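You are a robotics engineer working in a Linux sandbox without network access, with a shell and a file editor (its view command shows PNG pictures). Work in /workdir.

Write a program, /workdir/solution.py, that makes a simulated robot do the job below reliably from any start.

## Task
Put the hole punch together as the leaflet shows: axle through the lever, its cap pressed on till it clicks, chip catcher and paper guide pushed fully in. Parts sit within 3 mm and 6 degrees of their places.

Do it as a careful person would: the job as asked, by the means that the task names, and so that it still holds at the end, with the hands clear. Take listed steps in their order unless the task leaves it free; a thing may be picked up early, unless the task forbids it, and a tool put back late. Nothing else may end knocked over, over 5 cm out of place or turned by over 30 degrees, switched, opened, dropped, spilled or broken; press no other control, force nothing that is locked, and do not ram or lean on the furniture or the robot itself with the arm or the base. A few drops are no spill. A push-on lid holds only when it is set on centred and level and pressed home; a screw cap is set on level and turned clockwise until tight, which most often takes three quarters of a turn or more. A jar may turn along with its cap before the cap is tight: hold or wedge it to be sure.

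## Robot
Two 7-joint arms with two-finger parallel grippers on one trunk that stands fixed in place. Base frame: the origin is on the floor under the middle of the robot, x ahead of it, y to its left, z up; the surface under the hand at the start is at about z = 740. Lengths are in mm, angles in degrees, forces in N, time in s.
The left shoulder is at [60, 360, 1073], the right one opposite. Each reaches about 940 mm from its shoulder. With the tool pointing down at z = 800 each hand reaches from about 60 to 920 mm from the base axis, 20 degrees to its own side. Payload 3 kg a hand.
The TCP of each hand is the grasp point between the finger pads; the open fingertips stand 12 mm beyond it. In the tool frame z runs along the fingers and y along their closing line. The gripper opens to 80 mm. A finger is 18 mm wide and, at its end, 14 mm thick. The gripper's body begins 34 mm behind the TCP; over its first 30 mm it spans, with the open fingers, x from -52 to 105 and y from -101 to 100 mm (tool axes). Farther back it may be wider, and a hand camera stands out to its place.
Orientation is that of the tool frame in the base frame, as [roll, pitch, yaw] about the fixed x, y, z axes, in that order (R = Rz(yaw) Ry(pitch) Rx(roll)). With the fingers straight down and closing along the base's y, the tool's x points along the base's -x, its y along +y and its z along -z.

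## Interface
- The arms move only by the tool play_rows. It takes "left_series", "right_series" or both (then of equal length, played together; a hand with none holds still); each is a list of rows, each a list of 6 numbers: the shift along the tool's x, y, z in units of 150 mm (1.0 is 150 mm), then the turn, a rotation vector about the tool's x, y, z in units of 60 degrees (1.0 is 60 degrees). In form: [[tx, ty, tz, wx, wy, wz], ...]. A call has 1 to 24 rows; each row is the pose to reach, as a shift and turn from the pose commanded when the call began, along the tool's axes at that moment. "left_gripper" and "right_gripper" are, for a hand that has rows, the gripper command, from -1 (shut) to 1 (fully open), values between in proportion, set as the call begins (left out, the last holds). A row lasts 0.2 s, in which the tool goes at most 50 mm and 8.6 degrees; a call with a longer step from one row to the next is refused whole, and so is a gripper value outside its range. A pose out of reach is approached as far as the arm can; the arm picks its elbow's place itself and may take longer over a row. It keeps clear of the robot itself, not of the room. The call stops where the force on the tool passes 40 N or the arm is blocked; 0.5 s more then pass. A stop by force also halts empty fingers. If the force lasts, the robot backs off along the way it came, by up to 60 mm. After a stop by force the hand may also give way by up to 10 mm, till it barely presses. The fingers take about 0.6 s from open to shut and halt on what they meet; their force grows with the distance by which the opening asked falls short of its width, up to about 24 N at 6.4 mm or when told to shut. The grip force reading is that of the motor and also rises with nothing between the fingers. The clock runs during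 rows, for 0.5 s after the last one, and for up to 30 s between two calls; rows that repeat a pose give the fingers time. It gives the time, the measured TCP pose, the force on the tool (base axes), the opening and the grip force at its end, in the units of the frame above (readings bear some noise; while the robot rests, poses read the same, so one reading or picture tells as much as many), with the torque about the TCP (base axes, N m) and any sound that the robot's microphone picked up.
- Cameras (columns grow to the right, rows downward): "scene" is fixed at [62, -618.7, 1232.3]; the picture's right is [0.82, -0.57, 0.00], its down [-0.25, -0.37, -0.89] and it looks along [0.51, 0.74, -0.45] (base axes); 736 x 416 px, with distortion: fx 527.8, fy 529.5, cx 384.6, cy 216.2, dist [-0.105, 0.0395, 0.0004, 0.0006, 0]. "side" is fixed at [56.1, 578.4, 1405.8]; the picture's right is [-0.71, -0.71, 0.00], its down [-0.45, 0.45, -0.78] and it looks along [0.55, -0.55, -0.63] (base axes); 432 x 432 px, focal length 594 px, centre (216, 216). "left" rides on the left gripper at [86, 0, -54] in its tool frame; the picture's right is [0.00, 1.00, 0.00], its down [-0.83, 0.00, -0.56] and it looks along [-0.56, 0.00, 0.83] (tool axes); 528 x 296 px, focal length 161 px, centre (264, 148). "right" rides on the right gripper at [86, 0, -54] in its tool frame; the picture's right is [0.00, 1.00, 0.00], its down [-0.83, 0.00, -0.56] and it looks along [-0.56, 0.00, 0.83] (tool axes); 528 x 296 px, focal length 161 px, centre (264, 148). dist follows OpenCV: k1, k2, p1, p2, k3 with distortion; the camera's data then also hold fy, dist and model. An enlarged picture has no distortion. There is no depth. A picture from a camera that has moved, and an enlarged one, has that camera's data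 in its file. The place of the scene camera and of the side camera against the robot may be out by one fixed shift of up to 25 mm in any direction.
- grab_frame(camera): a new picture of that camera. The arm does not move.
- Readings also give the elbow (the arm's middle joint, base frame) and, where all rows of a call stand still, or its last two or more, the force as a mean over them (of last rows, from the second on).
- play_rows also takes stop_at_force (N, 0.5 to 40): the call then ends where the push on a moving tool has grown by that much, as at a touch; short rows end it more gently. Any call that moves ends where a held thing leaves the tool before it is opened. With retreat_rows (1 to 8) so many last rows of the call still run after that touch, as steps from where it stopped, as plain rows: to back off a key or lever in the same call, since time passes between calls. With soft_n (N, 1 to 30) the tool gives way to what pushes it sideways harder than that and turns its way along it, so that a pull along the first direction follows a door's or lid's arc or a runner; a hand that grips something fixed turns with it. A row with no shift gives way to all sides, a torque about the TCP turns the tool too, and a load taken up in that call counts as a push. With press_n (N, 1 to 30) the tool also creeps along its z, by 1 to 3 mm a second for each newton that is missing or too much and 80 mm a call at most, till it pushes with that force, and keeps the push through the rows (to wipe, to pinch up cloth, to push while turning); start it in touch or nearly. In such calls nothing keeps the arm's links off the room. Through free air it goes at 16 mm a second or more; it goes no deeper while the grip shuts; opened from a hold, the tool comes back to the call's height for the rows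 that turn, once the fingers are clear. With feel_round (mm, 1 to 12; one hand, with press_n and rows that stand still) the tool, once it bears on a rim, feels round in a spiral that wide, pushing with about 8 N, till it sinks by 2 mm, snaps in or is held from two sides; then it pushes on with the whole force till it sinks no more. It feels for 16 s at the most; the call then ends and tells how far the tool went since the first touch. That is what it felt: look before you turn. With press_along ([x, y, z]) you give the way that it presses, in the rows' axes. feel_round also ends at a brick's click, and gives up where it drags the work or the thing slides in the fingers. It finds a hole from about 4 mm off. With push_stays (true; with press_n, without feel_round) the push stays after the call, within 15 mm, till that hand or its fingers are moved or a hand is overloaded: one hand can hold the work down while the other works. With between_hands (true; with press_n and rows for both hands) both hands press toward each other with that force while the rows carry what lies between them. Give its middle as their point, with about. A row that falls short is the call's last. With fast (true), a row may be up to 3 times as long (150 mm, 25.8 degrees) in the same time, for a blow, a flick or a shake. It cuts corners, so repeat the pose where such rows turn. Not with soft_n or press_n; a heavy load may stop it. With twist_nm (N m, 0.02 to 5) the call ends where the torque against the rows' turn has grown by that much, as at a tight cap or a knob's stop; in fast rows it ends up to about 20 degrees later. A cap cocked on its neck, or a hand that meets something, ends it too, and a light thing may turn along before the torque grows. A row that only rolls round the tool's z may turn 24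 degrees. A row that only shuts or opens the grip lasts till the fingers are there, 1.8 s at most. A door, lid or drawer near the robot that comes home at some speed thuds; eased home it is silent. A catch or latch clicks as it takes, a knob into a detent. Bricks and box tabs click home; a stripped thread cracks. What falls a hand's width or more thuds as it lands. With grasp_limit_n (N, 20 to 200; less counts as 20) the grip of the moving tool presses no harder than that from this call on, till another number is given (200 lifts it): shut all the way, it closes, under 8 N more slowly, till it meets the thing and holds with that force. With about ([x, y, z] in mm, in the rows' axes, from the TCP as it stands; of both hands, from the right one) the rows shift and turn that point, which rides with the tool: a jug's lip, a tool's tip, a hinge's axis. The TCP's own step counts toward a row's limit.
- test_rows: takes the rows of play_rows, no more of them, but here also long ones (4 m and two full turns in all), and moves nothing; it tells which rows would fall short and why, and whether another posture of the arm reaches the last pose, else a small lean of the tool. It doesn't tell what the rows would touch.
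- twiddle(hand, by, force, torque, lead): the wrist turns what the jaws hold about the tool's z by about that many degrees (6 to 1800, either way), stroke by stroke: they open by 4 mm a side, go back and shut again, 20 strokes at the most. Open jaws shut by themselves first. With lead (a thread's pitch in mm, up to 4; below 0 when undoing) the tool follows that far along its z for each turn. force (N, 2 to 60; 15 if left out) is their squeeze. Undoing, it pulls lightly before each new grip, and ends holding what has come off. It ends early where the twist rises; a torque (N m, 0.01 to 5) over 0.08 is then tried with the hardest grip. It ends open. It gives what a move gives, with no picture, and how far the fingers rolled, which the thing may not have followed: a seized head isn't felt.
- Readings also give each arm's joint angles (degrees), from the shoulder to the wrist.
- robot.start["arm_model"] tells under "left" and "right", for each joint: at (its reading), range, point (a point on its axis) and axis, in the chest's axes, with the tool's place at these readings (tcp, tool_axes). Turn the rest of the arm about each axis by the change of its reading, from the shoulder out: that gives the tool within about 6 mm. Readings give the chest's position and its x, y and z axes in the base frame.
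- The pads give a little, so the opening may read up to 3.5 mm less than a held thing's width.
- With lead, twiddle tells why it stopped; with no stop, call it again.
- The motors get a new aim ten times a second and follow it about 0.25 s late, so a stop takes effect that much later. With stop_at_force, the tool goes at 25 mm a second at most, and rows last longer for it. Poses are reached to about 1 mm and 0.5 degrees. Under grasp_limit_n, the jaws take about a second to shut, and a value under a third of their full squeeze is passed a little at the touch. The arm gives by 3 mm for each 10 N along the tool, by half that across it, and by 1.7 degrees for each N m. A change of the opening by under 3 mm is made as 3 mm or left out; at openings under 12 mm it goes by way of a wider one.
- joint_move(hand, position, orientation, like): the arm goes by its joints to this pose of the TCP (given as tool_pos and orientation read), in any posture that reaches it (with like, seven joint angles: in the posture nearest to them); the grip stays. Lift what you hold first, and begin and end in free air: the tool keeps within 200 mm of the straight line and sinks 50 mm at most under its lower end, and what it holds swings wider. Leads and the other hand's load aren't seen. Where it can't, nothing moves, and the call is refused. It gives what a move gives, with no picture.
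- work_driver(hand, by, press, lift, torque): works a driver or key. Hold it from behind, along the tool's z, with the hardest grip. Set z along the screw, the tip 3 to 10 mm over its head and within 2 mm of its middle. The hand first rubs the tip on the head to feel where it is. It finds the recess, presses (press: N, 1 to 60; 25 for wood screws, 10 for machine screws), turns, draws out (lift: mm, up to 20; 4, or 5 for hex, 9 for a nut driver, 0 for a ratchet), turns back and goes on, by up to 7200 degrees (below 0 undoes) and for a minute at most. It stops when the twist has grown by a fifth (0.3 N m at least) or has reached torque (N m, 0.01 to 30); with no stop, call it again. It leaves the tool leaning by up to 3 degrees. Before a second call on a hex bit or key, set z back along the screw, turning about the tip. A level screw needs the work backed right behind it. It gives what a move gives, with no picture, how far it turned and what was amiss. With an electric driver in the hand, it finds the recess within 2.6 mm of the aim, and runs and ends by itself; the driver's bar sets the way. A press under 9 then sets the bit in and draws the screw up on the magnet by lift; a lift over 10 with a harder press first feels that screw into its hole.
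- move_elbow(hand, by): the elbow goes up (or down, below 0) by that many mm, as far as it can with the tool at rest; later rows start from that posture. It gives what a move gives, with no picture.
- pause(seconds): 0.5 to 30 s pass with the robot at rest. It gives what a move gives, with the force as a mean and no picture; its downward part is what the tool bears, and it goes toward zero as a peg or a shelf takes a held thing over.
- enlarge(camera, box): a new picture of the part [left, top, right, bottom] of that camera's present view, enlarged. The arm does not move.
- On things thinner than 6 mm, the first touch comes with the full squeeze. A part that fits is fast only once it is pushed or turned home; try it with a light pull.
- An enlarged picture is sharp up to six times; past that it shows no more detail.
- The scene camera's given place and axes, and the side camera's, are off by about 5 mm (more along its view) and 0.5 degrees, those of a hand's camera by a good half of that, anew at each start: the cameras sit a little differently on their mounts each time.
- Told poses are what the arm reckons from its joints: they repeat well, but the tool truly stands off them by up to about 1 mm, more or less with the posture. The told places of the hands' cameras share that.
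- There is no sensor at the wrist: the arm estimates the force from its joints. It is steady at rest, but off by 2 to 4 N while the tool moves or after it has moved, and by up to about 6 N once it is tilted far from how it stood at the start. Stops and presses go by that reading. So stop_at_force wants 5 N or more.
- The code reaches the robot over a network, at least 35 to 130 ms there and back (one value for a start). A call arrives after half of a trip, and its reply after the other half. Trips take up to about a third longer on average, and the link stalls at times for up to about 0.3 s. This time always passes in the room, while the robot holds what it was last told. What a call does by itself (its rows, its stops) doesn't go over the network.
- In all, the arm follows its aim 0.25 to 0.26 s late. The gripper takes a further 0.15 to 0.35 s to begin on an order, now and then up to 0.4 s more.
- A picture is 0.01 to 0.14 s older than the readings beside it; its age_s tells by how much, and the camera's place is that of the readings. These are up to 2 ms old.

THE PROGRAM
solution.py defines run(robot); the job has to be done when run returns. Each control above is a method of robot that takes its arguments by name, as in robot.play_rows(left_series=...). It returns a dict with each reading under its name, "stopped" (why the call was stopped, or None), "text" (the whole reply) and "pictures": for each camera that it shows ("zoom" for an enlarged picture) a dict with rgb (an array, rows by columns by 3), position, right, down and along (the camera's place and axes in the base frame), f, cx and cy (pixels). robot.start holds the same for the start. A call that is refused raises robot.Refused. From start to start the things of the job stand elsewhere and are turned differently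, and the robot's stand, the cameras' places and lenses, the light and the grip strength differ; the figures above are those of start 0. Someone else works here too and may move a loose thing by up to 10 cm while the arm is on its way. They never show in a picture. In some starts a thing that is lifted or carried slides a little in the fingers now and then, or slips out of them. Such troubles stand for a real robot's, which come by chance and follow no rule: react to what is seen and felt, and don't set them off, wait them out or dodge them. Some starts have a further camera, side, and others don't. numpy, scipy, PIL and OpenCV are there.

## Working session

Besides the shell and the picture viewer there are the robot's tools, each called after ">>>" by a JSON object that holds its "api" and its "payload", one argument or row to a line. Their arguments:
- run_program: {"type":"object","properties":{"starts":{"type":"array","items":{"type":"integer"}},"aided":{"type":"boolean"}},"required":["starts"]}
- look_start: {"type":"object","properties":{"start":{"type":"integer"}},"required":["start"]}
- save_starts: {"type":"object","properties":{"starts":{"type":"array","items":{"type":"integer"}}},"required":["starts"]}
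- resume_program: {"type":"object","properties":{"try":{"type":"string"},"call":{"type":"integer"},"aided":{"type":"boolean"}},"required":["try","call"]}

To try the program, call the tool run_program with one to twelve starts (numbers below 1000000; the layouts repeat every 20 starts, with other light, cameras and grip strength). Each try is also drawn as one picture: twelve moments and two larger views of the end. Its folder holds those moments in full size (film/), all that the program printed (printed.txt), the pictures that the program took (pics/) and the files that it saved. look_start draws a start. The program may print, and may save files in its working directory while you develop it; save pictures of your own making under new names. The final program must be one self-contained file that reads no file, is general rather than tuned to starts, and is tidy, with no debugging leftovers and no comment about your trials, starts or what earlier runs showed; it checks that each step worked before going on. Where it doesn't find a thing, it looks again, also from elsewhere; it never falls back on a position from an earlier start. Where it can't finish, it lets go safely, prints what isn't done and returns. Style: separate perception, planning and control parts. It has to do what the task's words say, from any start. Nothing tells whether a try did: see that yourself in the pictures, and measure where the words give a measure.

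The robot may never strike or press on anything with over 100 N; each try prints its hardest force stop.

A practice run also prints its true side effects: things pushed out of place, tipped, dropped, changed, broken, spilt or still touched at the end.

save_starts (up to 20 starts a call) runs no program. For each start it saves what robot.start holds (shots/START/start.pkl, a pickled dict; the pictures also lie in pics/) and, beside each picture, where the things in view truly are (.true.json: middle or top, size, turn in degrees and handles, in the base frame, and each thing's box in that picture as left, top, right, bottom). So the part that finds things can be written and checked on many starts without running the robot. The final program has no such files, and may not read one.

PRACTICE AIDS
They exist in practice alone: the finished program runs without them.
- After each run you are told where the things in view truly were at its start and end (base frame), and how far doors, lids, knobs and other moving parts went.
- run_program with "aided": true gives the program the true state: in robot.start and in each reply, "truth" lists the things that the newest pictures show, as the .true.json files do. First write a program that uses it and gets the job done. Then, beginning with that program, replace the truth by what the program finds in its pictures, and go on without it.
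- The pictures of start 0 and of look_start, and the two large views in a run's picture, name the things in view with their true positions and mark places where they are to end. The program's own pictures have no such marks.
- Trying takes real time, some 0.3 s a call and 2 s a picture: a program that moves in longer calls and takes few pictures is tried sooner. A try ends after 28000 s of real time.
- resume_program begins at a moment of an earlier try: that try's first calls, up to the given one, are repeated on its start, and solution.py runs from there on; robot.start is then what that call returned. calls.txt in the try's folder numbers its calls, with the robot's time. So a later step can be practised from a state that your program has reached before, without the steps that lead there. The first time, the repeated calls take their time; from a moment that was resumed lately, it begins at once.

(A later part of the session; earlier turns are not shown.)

```bash
cd /workdir/dev && wc -l src/*.py && cat src/60_job.py
```

```text
   107 src/00_geometry.py
   150 src/10_shapes.py
   167 src/12_parts.py
   367 src/20_edges.py
    58 src/21_camera.py
   119 src/22_scene.py
   287 src/24_search.py
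    84 src/30_kinematics.py
    82 src/32_clearance.py
   240 src/34_grasps.py
    87 src/36_routes.py
   145 src/40_arm.py
   172 src/50_cell.py
   340 src/60_job.py
  2405 total


# ======================================================================================================================
# The job
# ======================================================================================================================

STEPS = ("spring", "pin", "lever", "axle", "cap", "catcher", "guide")
IN_HAND = np.array([2, 0.5, 2, 1.5, 5, 1.5])
ON_BOARD, SLIDING = (3, 3, 1.2, 0.15, 0.15, 1), (1, 1, 0.05, 0.01, 0.01, 0.5)
GIVE = 0.55
HOME = 1.8
SETBACKS = 14


class Assembly(Cell):
    """Picks the parts up and fits them. `frame` is the frame as the last close pictures showed it."""

    def __init__(self, robot):
        super().__init__(robot)
        self.frame = self.carried = self.last_sight = None
        self.last_seen = np.zeros(3)

    # ---- Taking and leaving

    def pick(self, thing, plan):
        """Grips a part and lifts it, unless a last look shows it to lie the other way round."""
        arm, scene = plan.arm, self.scene
        self.park(arm.other)
        target = plan.origin @ plan.grasp
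        up = unit(Z - target[:3, 1] * target[2, 1])
        arm.jaws(plan.width + SLACK + 1)
        self.travel(arm, shifted(target, 35 * up))
        view = self.picture(arm, cube(apply(thing.pose, thing.shape.corners), 6))
        body = Body(thing.shape, plan.origin, (1.5, 1.5, 0.05, 0.2, 0.2, 2))
        body.search([view], (5, 5, 0, 0, 0, 0), np.ones(6), 1, 0.2)
        if body.share(refine([view], [body], (1.5, 1, 0.7), view.station)) < 0.15:
            raise Setback(f"the {thing.kind} is no longer there")
        thing.pose = right_way_round([view], body.pose, body.pose) if thing.kind == "cap" else body.pose
        if thing.pose is not body.pose:
            return
        target = body.pose @ plan.grasp
        arm.line(shifted(target, 20 * up))
        if arm.reach(target, 5, stop_at_force=8) and gap(arm.tool, target)[0] > 2.5:
            raise Setback(f"the fingers met something at the {thing.kind}")
        grip = inverse(shifted(target, (arm.tool - target)[:3, 3])) @ body.pose
        grip[1, 3] = inverse(plan.grasp)[1, 3]
        arm.jaws(0)
        if not plan.width - 4.5 < arm.opening < plan.width + 2:
            arm.jaws(plan.width + SLACK)
            raise Setback(f"the {thing.kind} is not gripped")
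        scene.things.remove(thing)
        scene.mistakes.clear()
        arm.load, self.carried = Body(thing.shape, grip, IN_HAND, arm.hand), (thing, plan)
        self.last_sight = self.picture(arm, cube(apply(arm.tool @ grip, thing.shape.corners), 15))
        if arm.shift(30 * Z, 8):
            raise Setback(f"the {thing.kind} did not come up")

    def let_go(self):
        thing, plan = self.carried
        arm = plan.arm
        thing.pose = arm.tool @ arm.load.pose
        self.scene.things.append(thing)
        self.carried = arm.load = arm.way_out = None
        arm.jaws(plan.width + SLACK - 2)
        arm.shift(40 * Z, 10)

    def put_down(self, target):
        arm = self.carried[1].arm
        self.travel(arm, shifted(target, 20 * Z))
        arm.line(shifted(target, 0.3 * Z), 3, stop_at_force=6)
        self.let_go()

    # ---- Fitting

    def track_frame(self, views, trusted, again=False):
        """Fits the frame to close pictures, and returns them with their cameras corrected."""
        self.frame = Body(SHAPES["frame"], *((self.frame.pose, SLIDING) if again else (self.scene.frame, ON_BOARD)))
        self.frame.search(views, (14, 14, 0, 0, 0, 4.5), np.full(6, 1.5), 1.5, 0.5 if again else 0.05)
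        views = refine(register(views, self.frame, trusted), [self.frame], (3, 2, 1.2), trusted)
        if self.frame.share(views) < 0.22:
            raise Setback("the frame is not where it was")
        before = [place for _, place in self.scene.solids()]
        self.scene.move_frame(self.frame.pose)
        for view in views:
            view.blockers = [item for item in view.blockers if not any(item[1] is old for old in before)] + self.scene.solids()
        return views

    def measure(self, arm, views, again=False):
        """Fits the frame and the part in the hand to pictures of both, of which the first is that hand's own."""
        views = self.track_frame(views, arm.station, again)
        load, expected, fits = arm.load, arm.load.pose, []
        swing = 80 / max(np.linalg.norm(apply(expected, load.shape.corners), axis=1).max(), 20)
        slid = load.has_slid(self.last_sight, views[0])
        for slip in (1, 2.5) if slid else (0.02, 0.6) if again else (0.4,):
            load.pose, load.spreads = expected, IN_HAND * min(slip, 1)
            limits, doubt = slip * np.array([6, 0, 6, 0, 12, 0]), 0.05 / load.shape.trust ** 0.6
            load.search(views, limits, (1.2, 1, 1.2, 1, swing, 1), 1.2, doubt)
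            share = load.share(refine(views, [self.frame, load], (2, 1.5, 1, 0.7, 0.5), arm.station))
            fits.append((share / (1 + 0.2 * slip), load.pose, self.frame.pose))
        share, load.pose, self.frame.pose = max(fits, key=lambda fit: fit[0])
        self.last_sight = views[0]
        if slid and share < 0.14:
            load.pose = expected
            raise Setback("the part is not in the hand as it should be")

    def tool_at(self, distance, like=None):
        """The tool pose that holds the carried part at a distance from home."""
        thing, plan = self.carried
        goal = self.frame.pose @ plan.seat.before(distance)
        return tool_for(thing.kind, plan.arm.load.pose, goal, plan.arm.tool if like is None else like)

    def line_up(self):
        """Takes the carried part into the mouth of its seat with both cameras on it; tells whether it went in."""
        thing, plan = self.carried
        arm, helper, seat = plan.arm, plan.arm.other, plan.seat
        self.frame = Body(SHAPES["frame"], self.scene.frame, ON_BOARD)
        focus = apply(self.frame.pose, seat.mouth(helper.side))

        def pictures(camera):
            held = apply(arm.tool @ arm.load.pose, thing.shape.corners)
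            if thing.kind in ("spring", "pin"):
                zones = [np.vstack([held, cube(focus, 32)])]
            elif camera is arm:
                zones = [np.vstack([held, cube(focus, 50)])]
            else:
                zones = [np.vstack([held, cube([focus, apply(self.frame.pose, 30 * Z)], 45)]), cube(focus, 28)]
            return [self.picture(camera, zone) for zone in zones]

        self.travel(arm, self.tool_at(seat.stages[0], plan.goal @ plan.grasp))
        views = pictures(arm)
        subjects = [(self.frame.shape, self.frame.pose, 35), (thing.shape, arm.tool @ arm.load.pose, 65)]
        for _ in self.tour(helper, focus, subjects, 190, [views[0].camera[:3, 3]]):
            views += pictures(helper)
        self.measure(arm, views)
        last = self.tool_at(plan.short)
        if gap(arm.load.pose, inverse(plan.grasp))[1] > 8 and np.isinf(Terrain(self.scene).hand_costs(last, plan.width + 6)[0]):
            raise Setback(f"the {thing.kind} has slid in the fingers")
        for stage, nearer in zip(seat.stages, seat.stages[1:]):
            arm.reach(self.tool_at(stage))
            arm.way_out = self.tool_at(seat.stages[0])
            if arm.reach(self.tool_at(nearer), 4, stop_at_force=8):
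                return False
            self.measure(arm, pictures(arm) + pictures(helper), again=True)
            if seat.offsets(thing.shape, inverse(self.frame.pose) @ arm.tool @ arm.load.pose)[0] > nearer + 4:
                return False
        arm.reach(self.tool_at(seat.stages[-1]))
        return True

    def insert(self):
        """Takes the carried part to its seat and lets it go there."""
        thing, plan = self.carried
        arm, seat = plan.arm, plan.seat
        if not any(self.line_up() for _ in range(3)):
            raise Setback(f"the {thing.kind} does not go in")
        if seat.brace:
            self.brace(arm.other, seat, self.tool_at(plan.short))
            if plan.short:
                arm.line(self.tool_at(plan.short), 5, stop_at_force=15)
            else:
                thing.clicked = self.push(arm, self.tool_at(0), seat)
        else:
            arm.line(self.tool_at(0.5), 2.5, stop_at_force=7)
        self.let_go()
        thing.seat, thing.short = seat, plan.short
        self.scene.move_frame(self.frame.pose)

    def touch(self, arm, point, direction, opening, short, without=(), other_goal=None):
        """Brings the fingertips to a distance from where they would bear on an upright face, and returns that pose."""
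        other = arm.other
        goals = np.array([other.tool, other.tool if other_goal is None else other_goal])
        other_balls = other.kinematics.balls(other.kinematics.solve(goals, other.angles)[0])
        target = plan_touch(arm, Terrain(self.scene, without), point, direction, opening, other_balls)
        if target is None:
            raise Setback("there is no room for the fingers")
        arm.withdraw()
        arm.jaws(opening)
        self.travel(arm, shifted(target, -(short + 10) * direction))
        arm.way_out = arm.tool
        arm.reach(shifted(target, -short * direction), 3, stop_at_force=8)
        return target

    def brace(self, arm, seat, other_goal=None):
        point, opening = seat.brace
        against = -self.frame.pose[:3, :3] @ seat.way
        self.touch(arm, apply(self.frame.pose, point), against, opening, 0.5, other_goal=other_goal)

    def push(self, arm, home, seat):
        """Pushes toward the tool pose at which a part is home, and on against the other hand; tells whether it clicked."""
        way = self.frame.pose[:3, :3] @ seat.way
        arm.line(shifted(home, -6 * way), 8, stop_at_force=17)
        clicked, give = arm.clicked(), GIVE * seat.force * way
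        return arm.press((home - arm.tool)[:3, 3] + give, -give, seat.force) or clicked

    def press_home(self, thing):
        """Pushes a part that sticks out of the frame with the fingertips, while the other hand holds against it."""
        seat = thing.seat
        arm = next(arm for arm in self.arms if arm.hand in seat.hands)
        end = apply(self.frame.pose @ seat.pose, GRIPS[thing.kind][0][0][:3, 3] * (0, 1, 1) + thing.shape.corners[:, 0].max() * X)
        self.park(arm)
        self.brace(arm.other, seat)
        home = self.touch(arm, end, self.frame.pose[:3, :3] @ seat.way, 0, max(thing.short, 0) + 3, [thing])
        thing.clicked = self.push(arm, home, seat) or thing.clicked
        thing.short = 0.0
        for hand in (arm, arm.other):
            hand.withdraw()

    def examine(self, thing, least_share=0.22):
        """Looks whether a fitted part is on its seat and how far from home; if it is not, it counts as loose."""
        scene, seat = self.scene, thing.seat
        end = apply(thing.pose, GRIPS[thing.kind][0][0][:3, 3])
        arm = self.nearer_arm(end)
        mouth = apply(scene.frame, seat.mouth(arm.side))
        subjects = [(thing.shape, thing.pose, 50), (SHAPES["frame"], scene.frame, 50)]
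        views = self.two_views(arm, (mouth + end) / 2, subjects, np.vstack([cube(mouth, 40), cube(end, 25)]), 190)
        views = self.track_frame(views, views[0].station)
        body = Body(thing.shape, self.frame.pose @ seat.pose, (1, 1, 1, 1.5, 1.5, 1.5))
        depths = np.arange(-6, max(seat.stages[-1], thing.short + 10), 1.0)
        body.choose(views, np.array([self.frame.pose @ seat.before(depth) for depth in depths]), 1.2,
                    np.exp(-0.2 * np.minimum(np.abs(depths - thing.short) / 5, 1)))
        thing.share = body.share(refine(views, [body], (2, 1.5, 1, 0.7), views[0].station))
        thing.pose = body.pose
        thing.short, aside = seat.offsets(thing.shape, inverse(self.frame.pose) @ body.pose)
        if thing.share < least_share or aside > 3 or (abs(thing.short) > 2.8 and not seat.brace):
            thing.seat = None
            raise Setback(f"the {thing.kind} is not on its seat")

    def secure(self, thing):
        """Checks a fitted part, and presses it home if it is to be pushed and is not."""
        self.examine(thing)
        for presses in range(3):
            silent = thing.kind == "cap" and not thing.clicked and not presses
            if not thing.seat.brace or (thing.short < HOME and not silent):
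                return
            self.press_home(thing)
            self.examine(thing)
        if thing.short >= HOME:
            raise Setback(f"the {thing.kind} does not go home")

    def fell_into_place(self, kind):
        """Looks whether a part that was lost sits on a free seat."""
        for seat in self.scene.free_seats(kind):
            thing = Thing(kind, self.scene.frame @ seat.pose)
            thing.seat = seat
            self.scene.things.append(thing)
            try:
                self.examine(thing, 0.3)
            except Setback:
                self.scene.things.remove(thing)
            else:
                self.secure(thing)
                return True
        return False

    def locate(self, kind):
        """A loose part of this kind, seen from close by, or None if it turns out to be on its seat."""
        thing = self.confirm(kind)
        if thing is None:
            self.survey()
            thing = self.confirm(kind)
        if thing is None and self.fell_into_place(kind):
            return None
        for spot in hiding_places(self.scene, self.last_seen):
            if thing is None:
                self.search_at(spot, kind)
                thing = self.confirm(kind)
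        if thing is None:
            self.scene.mistakes.clear()
            raise Setback(f"no {kind} is to be found")
        return thing

    def fit(self, kind):
        """Takes a part one leg of its way: to its seat, or to a place where it can be gripped better."""
        thing = self.locate(kind)
        if thing is None:
            return
        self.last_seen = thing.middle
        plan = plan_transfer(self.scene, self.arms, thing, self.scene.free_seats(kind))
        if plan is None:
            self.scene.dismiss(thing)
            raise Setback(f"the {kind} cannot be gripped")
        self.pick(thing, plan)
        if self.carried and plan.seat:
            self.insert()
            self.secure(thing)
        elif self.carried:
            self.put_down(plan.goal @ plan.grasp)

    # ---- The whole job

    def clear_hands(self):
        """Puts down what is carried and takes both hands away."""
        if self.carried:
            thing, plan = self.carried
            if plan.arm.opening < plan.width - 5:
                self.carried = plan.arm.load = None
                self.last_seen = plan.arm.tool[:3, 3]
            plan.arm.withdraw()
            self.park(plan.arm.other)
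            if self.carried:
                self.put_down(plan_rest(self.scene, plan.arm, thing.kind, plan.origin))
        for arm in sorted(self.arms, key=lambda arm: -arm.tool[2, 3]):
            self.park(arm)

    def missing(self):
        return [kind for kind in STEPS for _ in range(KIT[kind] - len(self.scene.fitted(kind)))]

    def work(self):
        """Takes stock, checks the parts that nothing holds in yet, and fits the rest."""
        if self.scene.board is not None:
            self.clear_hands()
        self.survey()
        step = STEPS.index((self.missing() or STEPS[-1:])[0])
        for kind in STEPS[max(step - 1, 0):step + 1]:
            for thing in self.scene.fitted(kind):
                self.secure(thing)
        for _ in range(3 * len(self.missing())):
            if self.missing():
                self.fit(self.missing()[0])
        self.clear_hands()

    def give_up(self):
        """Lets go of everything as safely as can be, and tells what is left to do."""
        for _ in range(3 * (self.scene.board is not None)):
            with contextlib.suppress(Setback):
                self.clear_hands()
        short = [thing.kind for thing in self.scene.things if thing.seat and thing.seat.brace and thing.short >= HOME]
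        print("Not done:", ", ".join(short + self.missing()) or "the last check")


def run(robot):
    assembly = Assembly(robot)
    for _ in range(SETBACKS):
        try:
            assembly.work()
        except Setback as setback:
            print(f"Setback: {setback}.")
        else:
            if not assembly.missing():
                return
    assembly.give_up()
```

```bash
cd /workdir/dev && cat src/34_grasps.py
```

```text
# ======================================================================================================================
# Planning: grasps and transfers
# ======================================================================================================================

# The lines on which the pads can bear, the best first: a frame at the line's middle whose y is the closing line, the
# line's length, and the part's width there.
GRIPS = {
    "spring": [(pose((10, 0, 0)), 20, 13.7), (pose((10, 0, 0)) @ turn(Z, 90), 10, 20)],
    "pin": [(pose((43.1, 0, 0)), 9.8, 15.7)],
    "lever": [(pose((x, 0, z)) @ turn(Y, -15), 18, width) for x, z, width in ((67, 8.7, 34), (82, 12.6, 34), (116, 22.4, 36.6))],
    "axle": [(pose((140.2, 0, 0)), 14.3, 17.9)],
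    "cap": [(pose((8.4, 0, 0)), 16.8, 17.8)],
    "catcher": [(pose((123, 0, 14)), 15.8, 30.4)],
    "guide": [(pose((137.4, 0, 15)), 12.8, 21.4)],
}
SLACK = 11.0
COST = operator.attrgetter("cost")


class Seat:
    """Where a part belongs on the frame, and how it gets there.

    It is lined up at each of the `stages`, distances from home of which the first two leave it clear of the frame, and
    may be let go as far as `short` from home. `brace` is where the other hand's fingertips hold the frame against the
    push of `force` newtons, and their opening. `feints` (distance, x, y, roll) take it past one wall at a time.
    """

    def __init__(self, place, way, stages, hands=("left", "right"), short=0, brace=None, force=0, span=0, feints=()):
        self.pose, self.way, self.stages, self.hands = place, way, stages, hands
        self.short, self.brace, self.force, self.span, self.feints = short, brace, force, span, feints

    def mouth(self, side):
        """Where the part enters the frame; of a seat that spans the frame, the end on this side."""
        return self.before(self.stages[1])[:3, 3] + side * self.span * (Y - Z / 3)

    def before(self, distance):
        return shifted(self.pose, -distance * self.way)

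    def path(self, start, end):
        """The poses by which a part goes from one distance to a smaller one."""
        return [shifted(self.before(distance), (x, y, 0)) @ turn(X, roll)
                for distance, x, y, roll in self.feints if start > distance > end] + [self.before(end)]

    def offsets(self, place):
        """How far a part at a pose on the frame is from home along the way, and how far beside the way."""
        offset = (self.pose - place)[:3, 3]
        return offset @ self.way, np.linalg.norm(np.cross(offset, self.way))


PAST_CHEEKS = [(33, 0, -1.2, 4), (26.5, 0, -1.2, 4), (26.5, 0, 2.3, 4), (21, 0, 1.5, 0)]
INTO_CRADLE = [(9, -1.2, 0, 0), (4.3, -1.2, 0, 0), (4.3, 1.2, 0, 0), (1.5, 1.2, 0, 0)]
SEATS = {
    "spring": [Seat(pose((15, y, 44.6)) @ UPRIGHT, -Z, (20, 8, 0.5)) for y in (-40, 40)],
    "pin": [Seat(pose((15, y, 26.2)) @ UPRIGHT, -Z, (55, 43, 23, 0.5)) for y in (-40, 40)],
    "lever": [Seat(pose((57, 0, 79.1)) @ turn(Z, 180), -Z, (46, 34, 11, 0.3), span=50, feints=PAST_CHEEKS + INTO_CRADLE)],
    "axle": [Seat(pose((57, 72, 79.1)) @ turn(Z, -90), Y, (150, 138, 117), ("right",), 0, ((57, 61, 79), 18), 18)],
    "cap": [Seat(pose((57, 62, 79.1)) @ turn(Z, 90), -Y, (27, 15), ("left",), 0, ((57, -75.3, 79), 0), 30)],
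    "catcher": [Seat(pose((15, 54.2, 4.4)) @ turn(Z, -90), Y, (132, 120, 101), ("right",), 45, ((6, 61, 15), 16), 27)],
    "guide": [Seat(pose((-43.4, -29.5, 4.4)) @ turn(Z, 90), -Y, (108, 96, 77), ("left",), 0, ((-45, -61, 15), 16), 27)],
}


class Grasps:
    """Grasps of a part that differ only by a shift: a tool pose in the part's frame, the shifts, and their costs."""

    SHIFTS = np.array([(x, 0, z) for x in range(-6, 11, 2) for z in range(11)], float)

    def __init__(self, kind, rank, angle, yaw):
        line, length, self.width = GRIPS[kind][rank]
        self.tool = line @ turn(Y, angle) @ hand_pose((0, 0, 0), yaw)
        self.shifts = self.SHIFTS * (1, 1, 1 if abs(angle) <= 90 else -1) @ line[:3, :3].T
        back, shifts = inverse(self.tool), (self.shifts @ self.tool[:3, :3])[:, None]
        contact = apply(back @ line, np.outer(np.linspace(-0.5, 0.5, 21) * length, X)) - shifts
        inset = np.min([9 - np.abs(contact[..., 0]), 12 - contact[..., 2], contact[..., 2] + 7], axis=0)
        bearing = np.clip(inset / 4, 0, 1).mean(axis=1) * length
        self.costs = np.where(bearing > 2.5, 8 / np.maximum(bearing, 1), np.inf) - 0.01 * inset.max(axis=1) + 0.6 * rank
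        skin = apply(back, SHAPES[kind].skin(7.0))
        for shape, margin in ((fingers_shape(round(self.width + 6)), 1), (SHAPES["palm"], 4), (SHAPES["camera"], 4)):
            near = skin[shape.distance(skin) < 20]
            if len(near):
                self.costs[shape.distance((near - shifts).reshape(-1, 3)).reshape(len(shifts), -1).min(axis=1) < margin] = np.inf


@functools.cache
def grasps_of(kind):
    angles = np.arange(-90, 91, 11.25) if kind in ROUND else np.arange(-180, 180, 15)
    families = [Grasps(kind, rank, angle, yaw) for rank in range(len(GRIPS[kind])) for angle in angles for yaw in (0, 180)]
    return [family for family in families if np.isfinite(family.costs).any()]


def equivalents(kind, place):
    """The poses in which a part would look the same."""
    places = [levelled(kind, place) @ turn(X, spin) for spin in range(0, 360, 18)] if kind in ROUND else [place]
    return places + [end_for_end(kind, p) for p in places] * (kind == "spring")


def rate_holds(arm, terrain, kind, places, approach=STILL):
    """For every grasp, the cost of holding the part at the best of these places, and which place that is.

    The hand also has to fit at the places moved by each shift of the approach.
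    """
    families = grasps_of(kind)
    table = np.full((len(places), len(families), len(Grasps.SHIFTS)), np.inf)
    least = np.full(len(families), np.inf)
    tools = np.array(places)[:, None] @ np.array([family.tool for family in families])
    chosen = np.argwhere((tools[..., 2, 2] < -0.35) & (np.abs(tools[..., 2, 1]) < 0.4))
    if len(chosen):
        candidates = tools[tuple(chosen.T)]
        costs = reach_costs(arm, candidates, terrain) + 2 * np.abs(candidates[:, 2, 1])
        for (i, j), cost in zip(chosen[costs.argsort()], np.sort(costs)):
            if cost < least[j] + 0.1:
                usable = np.isfinite(families[j].costs)
                shifts = families[j].shifts[usable] @ places[i][:3, :3].T
                table[i, j, usable] = cost + np.max([terrain.hand_costs(
                    shifted(tools[i, j], back), families[j].width + SLACK, shifts) for back in approach], axis=0)
                least[j] = table[:, j].min()
    return table.min(axis=0), table.argmin(axis=0)


@dataclasses.dataclass
class Transfer:
    """How an arm takes a part from its origin to a goal, with the tool at `grasp` in the part's frame.

    The fingers meet the part at `width`, and may turn it until they are at `narrowest`.
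    """

    arm: object
    cost: float
    width: float
    narrowest: float
    grasp: np.ndarray
    origin: np.ndarray
    goal: np.ndarray = None
    seat: Seat = None
    short: float = 0.0


def best_transfer(arm, kind, origins, goals, takes, gives, seat=None, short=0.0):
    """An arm's best way of taking a part from one of its equivalent poses to one of several others."""
    families = grasps_of(kind)
    costs = np.array([family.costs for family in families]) + takes[0] + gives[0]
    best = np.unravel_index(costs.argmin(), costs.shape)
    family = families[best[0]]
    return Transfer(arm, costs[best], family.width, family.width - 4.5, shifted(family.tool, family.shifts[best[1]]),
                    origins[takes[1][best]], goals[gives[1][best]], seat, short)


def pinches(points):
    """Where the fingers can close on a small part whose skin is given in the tool's axes: TCPs, width and costs."""
    for x in np.arange(points[:, 0].min(), points[:, 0].max() + 1, 4):
        band = points[np.abs(points[:, 0] - x) < 8]
        low, high = band[:, 1].min(), band[:, 1].max()
        contacts = np.array([band[np.abs(band[:, 1] - side) < 0.7].mean(axis=0) for side in (low, high)])
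        skew = np.linalg.norm((contacts[0] - contacts[1])[::2]) / (high - low)
        inset = 9 - np.abs(contacts[:, 0] - x).max()
        depths = np.array([-2.0, 0, 1.5, 3, 5][0 if high - low > 13 and skew < 0.1 else 2:])
        if skew < 0.5 and high - low < 80 - SLACK:
            tcps = np.array([(x, (low + high) / 2, contacts[:, 2].max() + depth - 12) for depth in depths])
            yield tcps, high - low, 5 * skew + 2 / inset + 1.2 * np.maximum(3 - depths, 0) ** 1.3 / 2


def plan_pinch(arms, terrain, thing):
    """A makeshift grasp that does for lifting a small part out of a tight place, or None."""
    skin = apply(thing.pose, thing.shape.skin(1.5))
    tools = np.array([hand_pose(thing.middle + 8 * Z, yaw, tilt) @ turn(X, roll)
                      for yaw in range(0, 360, 15) for tilt in (-40, -25, -12, 0, 12, 25, 40) for roll in (-14, 0, 14)])
    reach = np.array([reach_costs(arm, tools, terrain) for arm in arms]) + 4 * np.abs(tools[:, 2, 1])
    best, least = None, np.inf
    for i in reach.min(axis=0).argsort():
        rotation, effort = tools[i, :3, :3], reach[:, i].min()
        for tcps, width, costs in pinches(skin @ rotation) if effort < least else ():
            if effort + costs.min() < least:
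                costs = effort + costs + terrain.hand_costs(pose(rotation=rotation), width + SLACK, tcps @ rotation.T)
                if costs.min() < least:
                    least, grasp = costs.min(), inverse(thing.pose) @ pose(rotation @ tcps[costs.argmin()], rotation)
                    best = Transfer(arms[reach[:, i].argmin()], least, width, 2.0, grasp, thing.pose)
    return best


def resting_poses(scene, terrain, kind):
    """Free places at which a part can be put down to be gripped anew."""
    shape = SHAPES[kind]
    postures = [turn(Z, heading) for heading in range(0, 360, 45)] + [UPRIGHT] * (kind in ("spring", "cap"))
    for spot in terrain.flat_spots(shape.extent + 30, scene.board[:2, 3] * (1, 0.5) - (130, 0), 3):
        for posture in postures:
            yield scene.settle(kind, pose(spot) @ posture @ pose(-shape.middle), 10 * (kind in ("pin", "axle", "lever")))


def plan_transfer(scene, arms, thing, seats):
    """How to take a part to a free seat, or else to a place from which it can go there next."""
    kind, terrain = thing.kind, Terrain(scene, [thing])
    origins = equivalents(kind, thing.pose)
    takes = {arm: rate_holds(arm, terrain, kind, origins) for arm in arms}
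    endings = []
    for seat, arm in itertools.product(seats, arms):
        for short in {seat.short, seat.short / 2, 0} if arm.hand in seat.hands else ():
            goals = equivalents(kind, scene.frame @ seat.before(short))
            approach = np.outer(np.arange(0, seat.stages[0] - short + 15, 16), -scene.frame[:3, :3] @ seat.way)
            costs, which = rate_holds(arm, terrain, kind, goals, approach if seat.brace else STILL)
            endings.append((arm, goals, (costs + short / 100, which), seat, short))

    def onward(places, holds):
        return min((best_transfer(arm, kind, places, goals, holds[arm], *rest) for arm, goals, *rest in endings), key=COST)

    best = onward(origins, takes)
    least = best.cost - 2.5
    for place in resting_poses(scene, terrain, kind) if best.cost > 5 else ():
        places = equivalents(kind, place)
        holds = {arm: rate_holds(arm, terrain, kind, places) for arm in arms}
        first = min((best_transfer(arm, kind, origins, places, takes[arm], holds[arm]) for arm in arms), key=COST)
        cost = 0.5 * first.cost + onward(places, holds).cost
        if cost < least:
            best, least = first, cost
    if best.cost > 6 and kind in SMALL:
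        best = min(best, plan_pinch(arms, terrain, thing) or best, key=COST)
    return best if np.isfinite(best.cost) else None


def plan_rest(scene, arm, kind):
    """The tool pose at which an arm can best put down what it holds."""
    terrain = Terrain(scene)
    places = [alike for place in resting_poses(scene, terrain, kind) for alike in equivalents(kind, place)]
    tools = np.array(places) @ inverse(arm.load.pose)
    tools = tools[tools[:, 2, 2] < min(-0.35, tools[:, 2, 2].min() + 0.1)]
    costs = reach_costs(arm, tools, terrain) + 2 * np.abs(tools[:, 2, 1])
    costs += np.minimum([terrain.hand_costs(tool, arm.opening + SLACK)[0] for tool in tools], 10)
    return tools[costs.argmin()]


def tool_for(kind, grip, goal, tool):
    """The tool pose that brings a part, held at `grip`, to a goal; a round part spins as little as can be from `tool`."""
    if kind in ROUND:
        held = tool @ grip
        if kind == "spring" and held[:3, 0] @ goal[:3, 0] < 0:
            goal = end_for_end(kind, goal)
        swing = turn(np.cross(held[:3, 0], goal[:3, 0]), angle_between(held[:3, 0], goal[:3, 0]))
        goal = pose(goal[:3, 3], swing[:3, :3] @ held[:3, :3])
    return goal @ inverse(grip)
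```

```bash
cd /workdir/dev && cat src/50_cell.py src/40_arm.py
```

```text
# ======================================================================================================================
# Control: both arms at the table
# ======================================================================================================================

def cube(centres, half):
    """The corners of a box round each of the points."""
    return (np.reshape(centres, (-1, 1, 3)) + half * np.array(list(itertools.product((-1, 1), repeat=3)))).reshape(-1, 3)


class Cell:
    """The two arms and what is known of the table; moves among the things and looks at them."""

    def __init__(self, robot):
        self.arms = left, right = Arm(robot, "left"), Arm(robot, "right")
        left.other, right.other = right, left
        self.scene = Scene()

    def travel(self, arm, target, terrain=None, tolerance=3):
        """Takes a hand to a pose, over whatever is in the way; failing that, from a fresh start at its home."""
        terrain = terrain or Terrain(self.scene)
        arm.withdraw()
        for attempt in range(2):
            if attempt:
                self.park(arm, terrain)
            poses = plan_route(arm, terrain, target)
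            if poses:
                self.follow(arm, poses)
                if max(gap(arm.tool, target)) < tolerance:
                    return
        raise Setback("the arm does not get there")

    @staticmethod
    def follow(arm, poses, **options):
        arm.station = object()
        stopped = arm.play(poses + poses[-1:] * 2, **options)
        if stopped:
            raise Setback(f"a move was stopped: {stopped}")
        arm.raise_elbow()

    def park(self, arm, terrain=None, yielding=False):
        """Takes a hand home; the other one makes way first if it must and is free to."""
        arm.withdraw()
        for _ in range(3):
            if gap(arm.tool, arm.home)[0] < 10:
                break
            terrain, other = terrain or Terrain(self.scene), arm.other
            poses = plan_route(arm, terrain, arm.home)
            if poses is None and not (yielding or other.load or other.way_out is not None):
                self.park(other, terrain, True)
                poses = plan_route(arm, terrain, arm.home)
            if poses:
                self.follow(arm, poses)
            else:
                above = shifted(arm.tool, max(950 - arm.tool[2, 3], 0) * Z)
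                poses = plan_route(arm, terrain, arm.home, 5) or between(arm.tool, above, 30) + between(above, arm.home)
                self.follow(arm, poses, stop_at_force=12)
        if gap(arm.tool, arm.home)[0] > 100:
            raise Setback("the arm does not get home")
        if np.abs(arm.angles - arm.parked).max() > 40:
            arm.straighten()

    def nearer_arm(self, point):
        """The arm on the point's side, with the other one out of its way."""
        arm = self.arms[0 if point[1] > 0.6 * self.scene.board[1, 3] else 1]
        self.park(arm.other)
        return arm

    def picture(self, arm, points):
        return arm.view(arm.enlargement(*arm.framing(points)), self.scene.solids())

    def viewpoints(self, arm, terrain, focus, subjects, distance, eyes=()):
        """Tool poses from which a camera sees the subjects well, at the distance or farther off; the best first."""
        other = arm.other
        _, joints, _ = other.kinematics.forward(other.angles[None])
        forearm = Shape()
        forearm.round(joints[0, 3], joints[0, 4], 65, edges=False)
        blockers = self.scene.solids() + other.solids() + [(SHAPES["camera"], other.tool), (forearm.finish(), np.eye(4))]
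        tools = plan_views(arm, terrain, focus, subjects, blockers, eyes, distance + np.array([0, 55, 120]))
        if not len(tools):
            raise Setback("there is no place to look from")
        return tools

    def face(self, arm, terrain, tools):
        """Takes a hand near enough to the first of the viewpoints that it can get to."""
        arm.withdraw()
        for tool in tools[:6]:
            poses = plan_route(arm, terrain, tool)
            if poses:
                self.follow(arm, poses)
                distance, angle = gap(arm.tool, tool)
                if distance < 40 and angle < 20:
                    return
                self.park(arm, terrain)
        self.travel(arm, tools[0], terrain, 40)

    def tour(self, arm, focus, subjects, distance, eyes=()):
        """Stops at two viewpoints on different sides of the subjects, the better one last."""
        terrain = Terrain(self.scene)
        best = self.viewpoints(arm, terrain, focus, subjects, distance, eyes)
        second = self.viewpoints(arm, terrain, focus, subjects, distance, [*eyes, apply(best[0], MOUNT[:3, 3])])
        for tools in (second, best):
            self.face(arm, terrain, tools)
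            yield

    def two_views(self, arm, focus, subjects, zone, distance):
        return [self.picture(arm, zone) for _ in self.tour(arm, focus, subjects, distance)][::-1]

    def get_bearings(self):
        """Calibrates the cameras and finds the frame roughly."""
        for arm in self.arms:
            arm.shift(max(1100 - arm.tool[2, 3], 0) * Z)
            self.follow(arm, between(arm.tool, hand_pose((560, arm.side * 260, 1130), 0, -21)))
            arm.calibrate()
        for x in (560, 400, 700):
            for arm in self.arms:
                self.follow(arm, between(arm.tool, hand_pose((x, arm.side * 260, 1130), 0, -21)))
            spot = blue_spot([arm.wide_view() for arm in self.arms], TABLE_HEIGHT + BOARD_THICKNESS)
            if spot is not None:
                return spot
        raise Setback("the frame is not to be seen")

    def survey(self):
        """Finds the frame and all loose parts from above, and the first time also what stands about them."""
        scene, first = self.scene, self.scene.board is None
        centre = self.get_bearings() - 50 * X if first else scene.board[:3, 3] - 20 * X
        for arm in sorted(self.arms, key=lambda arm: arm.side * (arm.tool[1, 3] - centre[1])):
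            target = hand_pose(centre + (0, arm.side * 170, 380), 0, -21)
            if first:
                self.follow(arm, between(arm.tool, target))
            else:
                self.travel(arm, target, tolerance=20)
            arm.jaws(80)
        wides = [arm.wide_view() for arm in self.arms]
        views = [arm.view(arm.mosaic((37, 100, 163))) for arm in self.arms]
        spot = blue_spot(wides, centre[2])
        frame = None if spot is None else find_frame(views, spot, [thing for thing in scene.things if thing.seat])
        if frame is None:
            raise Setback("the frame is not to be seen")
        if first:
            scene.board = find_board(views, frame)
            scene.leaflet, scene.clutter = find_leaflet(scene, wides), find_clutter(scene, wides)
        scene.move_frame(frame)
        find_parts(scene, views)

    def search_at(self, spot, kind):
        """Looks for a kind of part round a spot, from close by."""
        arm, terrain = self.nearer_arm(spot), Terrain(self.scene)
        try:
            self.face(arm, terrain, self.viewpoints(arm, terrain, spot, [(SHAPES["patch"], pose(spot), np.inf)], 250))
        except Setback:
            return
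        view = arm.view(arm.mosaic((94, 157)), self.scene.solids())
        add_parts(self.scene, kind, [top_view(self.scene, view, spot - 150, spot + 150, spot[2] + 6)], 0.25)

    def inspect(self, thing):
        """Looks at a loose part from two sides; tells whether it is there, and corrects its pose."""
        zone = cube(apply(thing.pose, thing.shape.corners), 10)
        subjects = [(thing.shape, thing.pose, np.inf)]
        views = self.two_views(self.nearer_arm(thing.middle), thing.middle, subjects, zone, 155 + thing.shape.extent)
        found = recognise(self.scene, thing, views)
        thing.pose, thing.share = self.scene.snap(thing.kind, found.pose), found.share
        return found.share > 0.27 and self.scene.has_room_for(thing)

    def confirm(self, kind):
        """A loose part of this kind that a close look bears out, if there is one."""
        for thing in self.scene.loose(kind):
            if self.inspect(thing):
                return thing
            self.scene.dismiss(thing)
        return None


# ======================================================================================================================
# Control: one arm
# ======================================================================================================================

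ROWS = 24


class Setback(Exception):
    """Something did not go as planned."""


class Arm:
    """An arm with its gripper and camera; `load` is the body that it holds, `way_out` the pose by which it leaves."""

    def __init__(self, robot, hand):
        self.robot, self.hand = robot, hand
        self.side = 1 if hand == "left" else -1
        self.kinematics = Kinematics(robot.start, hand)
        self.home = hand_pose((430, self.side * 440, 1100), -self.side * 25, -15)
        self.parked = self.kinematics.postures(self.home[None])[0][0]
        self.mount, self.station = MOUNT, object()
        self.load = self.way_out = self.other = None
        self.read(robot.start)

    def read(self, reply):
        rotation = Rotation.from_euler("xyz", reply[self.hand + "_orientation"], degrees=True).as_matrix()
        self.tool = pose(reply[self.hand + "_tool_pos"], rotation)
        self.angles = np.array(reply[self.hand + "_joint angles"], float)
        self.opening = reply[self.hand + "_gripper_width"]
        self.force = np.array(reply[self.hand + "_force"], float)

    def call(self, control, **arguments):
        """Runs one of the robot's controls; returns why it was stopped, if it was."""
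        try:
            self.reply = control(**arguments)
        except self.robot.Refused as refusal:
            raise Setback(f"a move was refused: {refusal}") from refusal
        for arm in (self, self.other):
            arm.read(self.reply)
        return self.reply["stopped"]

    def series(self, poses):
        return {self.hand + "_series": [(as_six(inverse(self.tool) @ p) / np.repeat([150, 60], 3)).tolist() for p in poses]}

    def play(self, poses, **options):
        """Moves through poses, as far as the arm keeps up with them; returns why it was stopped, if it was."""
        for first in range(0, len(poses), ROWS):
            distance, angle = gap(self.tool, poses[first])
            if distance > 49.5 or angle > 8.5:
                break
            stopped = self.call(self.robot.play_rows, **self.series(poses[first:first + ROWS]), **options)
            if stopped:
                return stopped
        return None

    def press(self, shift, other_shift, force):
        """Moves both hands at once, until one of them pushes with the force; tells whether there was a click."""
        shares = np.arange(1, ROWS + 1) / ROWS
        self.call(self.robot.play_rows, stop_at_force=force, **self.series([shifted(self.tool, s * shift) for s in shares]),
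                  **self.other.series([shifted(self.other.tool, s * other_shift) for s in shares]))
        return self.clicked()

    def clicked(self):
        return any(sound in str(self.reply.get("heard")) for sound in ("snap", "click"))

    def line(self, target, step=30.0, **options):
        return self.play(between(self.tool, target, step, step / 4) + [target], **options)

    def shift(self, offset, step=30.0, **options):
        return self.line(shifted(self.tool, offset), step, **options)

    def reach(self, target, step=10.0, **options):
        """Moves straight to a pose nearby and takes up what is left of the way."""
        stopped = self.line(target, step, **options)
        for _ in range(2):
            distance, angle = gap(self.tool, target)
            if not stopped and distance + 2 * angle > 0.6:
                stopped = self.line(target, step, **options)
        return stopped

    def withdraw(self):
        """Backs out of a tight place, if it is in one."""
        way_out, self.way_out = self.way_out, None
        if way_out is not None:
            self.line(way_out, 8)

    def raise_elbow(self):
        """Brings the elbow back up if it has swung far to one side."""
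        for _ in range(3):
            if 45 < abs(self.angles[2]) < 135 and abs(self.angles[1]) > 20:
                self.call(self.robot.move_elbow, hand=self.hand, by=300)

    def straighten(self):
        """At home, takes up the usual posture again."""
        angles = Rotation.from_matrix(self.home[:3, :3]).as_euler("xyz", degrees=True)
        self.call(self.robot.joint_move, hand=self.hand, position=self.home[:3, 3].tolist(),
                  orientation=angles.tolist(), like=self.parked.tolist())

    def jaws(self, opening):
        self.play([self.tool] * 3, **{self.hand + "_gripper": float(np.clip(opening / 40 - 1, -1, 1))})

    def balls(self):
        return self.kinematics.balls(self.angles, self.load)

    def solids(self):
        """The hand's shapes and poses, with its load."""
        opening = round(self.opening)
        return [(fingers_shape(opening), self.tool), (SHAPES["palm"], self.tool)] + (
            [(self.load.shape, self.tool @ self.load.pose)] if self.load else [])

    def enlargement(self, centre, zoom):
        half = np.round(WIDE_SIZE / zoom / 2)
        centre = np.round(np.clip(centre, half, WIDE_SIZE - half))
        box = [int(v) for v in np.r_[centre - half, centre + half]]
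        return self.robot.enlarge(camera=self.hand, box=box)["pictures"]["zoom"]

    def mosaic(self, rows):
        """One sharp picture from a pair of enlargements at each of these rows of the camera's view."""
        return stitch([self.enlargement((column, row), 4) for row in rows for column in (204, 324)])

    def framing(self, points):
        """The middle and the zoom of the largest enlargement that shows these points."""
        local = apply(inverse(self.tool @ self.mount), points)
        pixels = np.clip(WIDE_SIZE / 2 + WIDE_FOCAL * local[:, :2] / np.maximum(local[:, 2:], 20), 0, WIDE_SIZE)
        zoom = np.min(WIDE_SIZE / (np.ptp(pixels, axis=0) + 4))
        return (pixels.min(axis=0) + pixels.max(axis=0)) / 2, np.clip(zoom, 1.2, 6)

    def view(self, picture, blockers=()):
        tools = {arm.hand: arm.tool for arm in (self, self.other)}
        blockers = list(blockers) + self.solids() + self.other.solids() + [(SHAPES["camera"], self.other.tool)]
        return View(picture, self.tool @ self.mount, tools, self.station, blockers)

    def wide_view(self):
        return self.view(self.robot.grab_frame(camera=self.hand)["pictures"][self.hand])

    def calibrate(self):
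        """Finds the camera's true pose on the tool from pictures of the fingers."""
        shots = []
        for opening, zoom in ((14, 4.0), (80, 2.3)):
            self.jaws(opening)
            self.play([self.tool] * 3)
            shots.append((View(self.enlargement((264, 218), zoom), np.eye(4)), self.opening))
        self.mount = fit_mount(shots)
```

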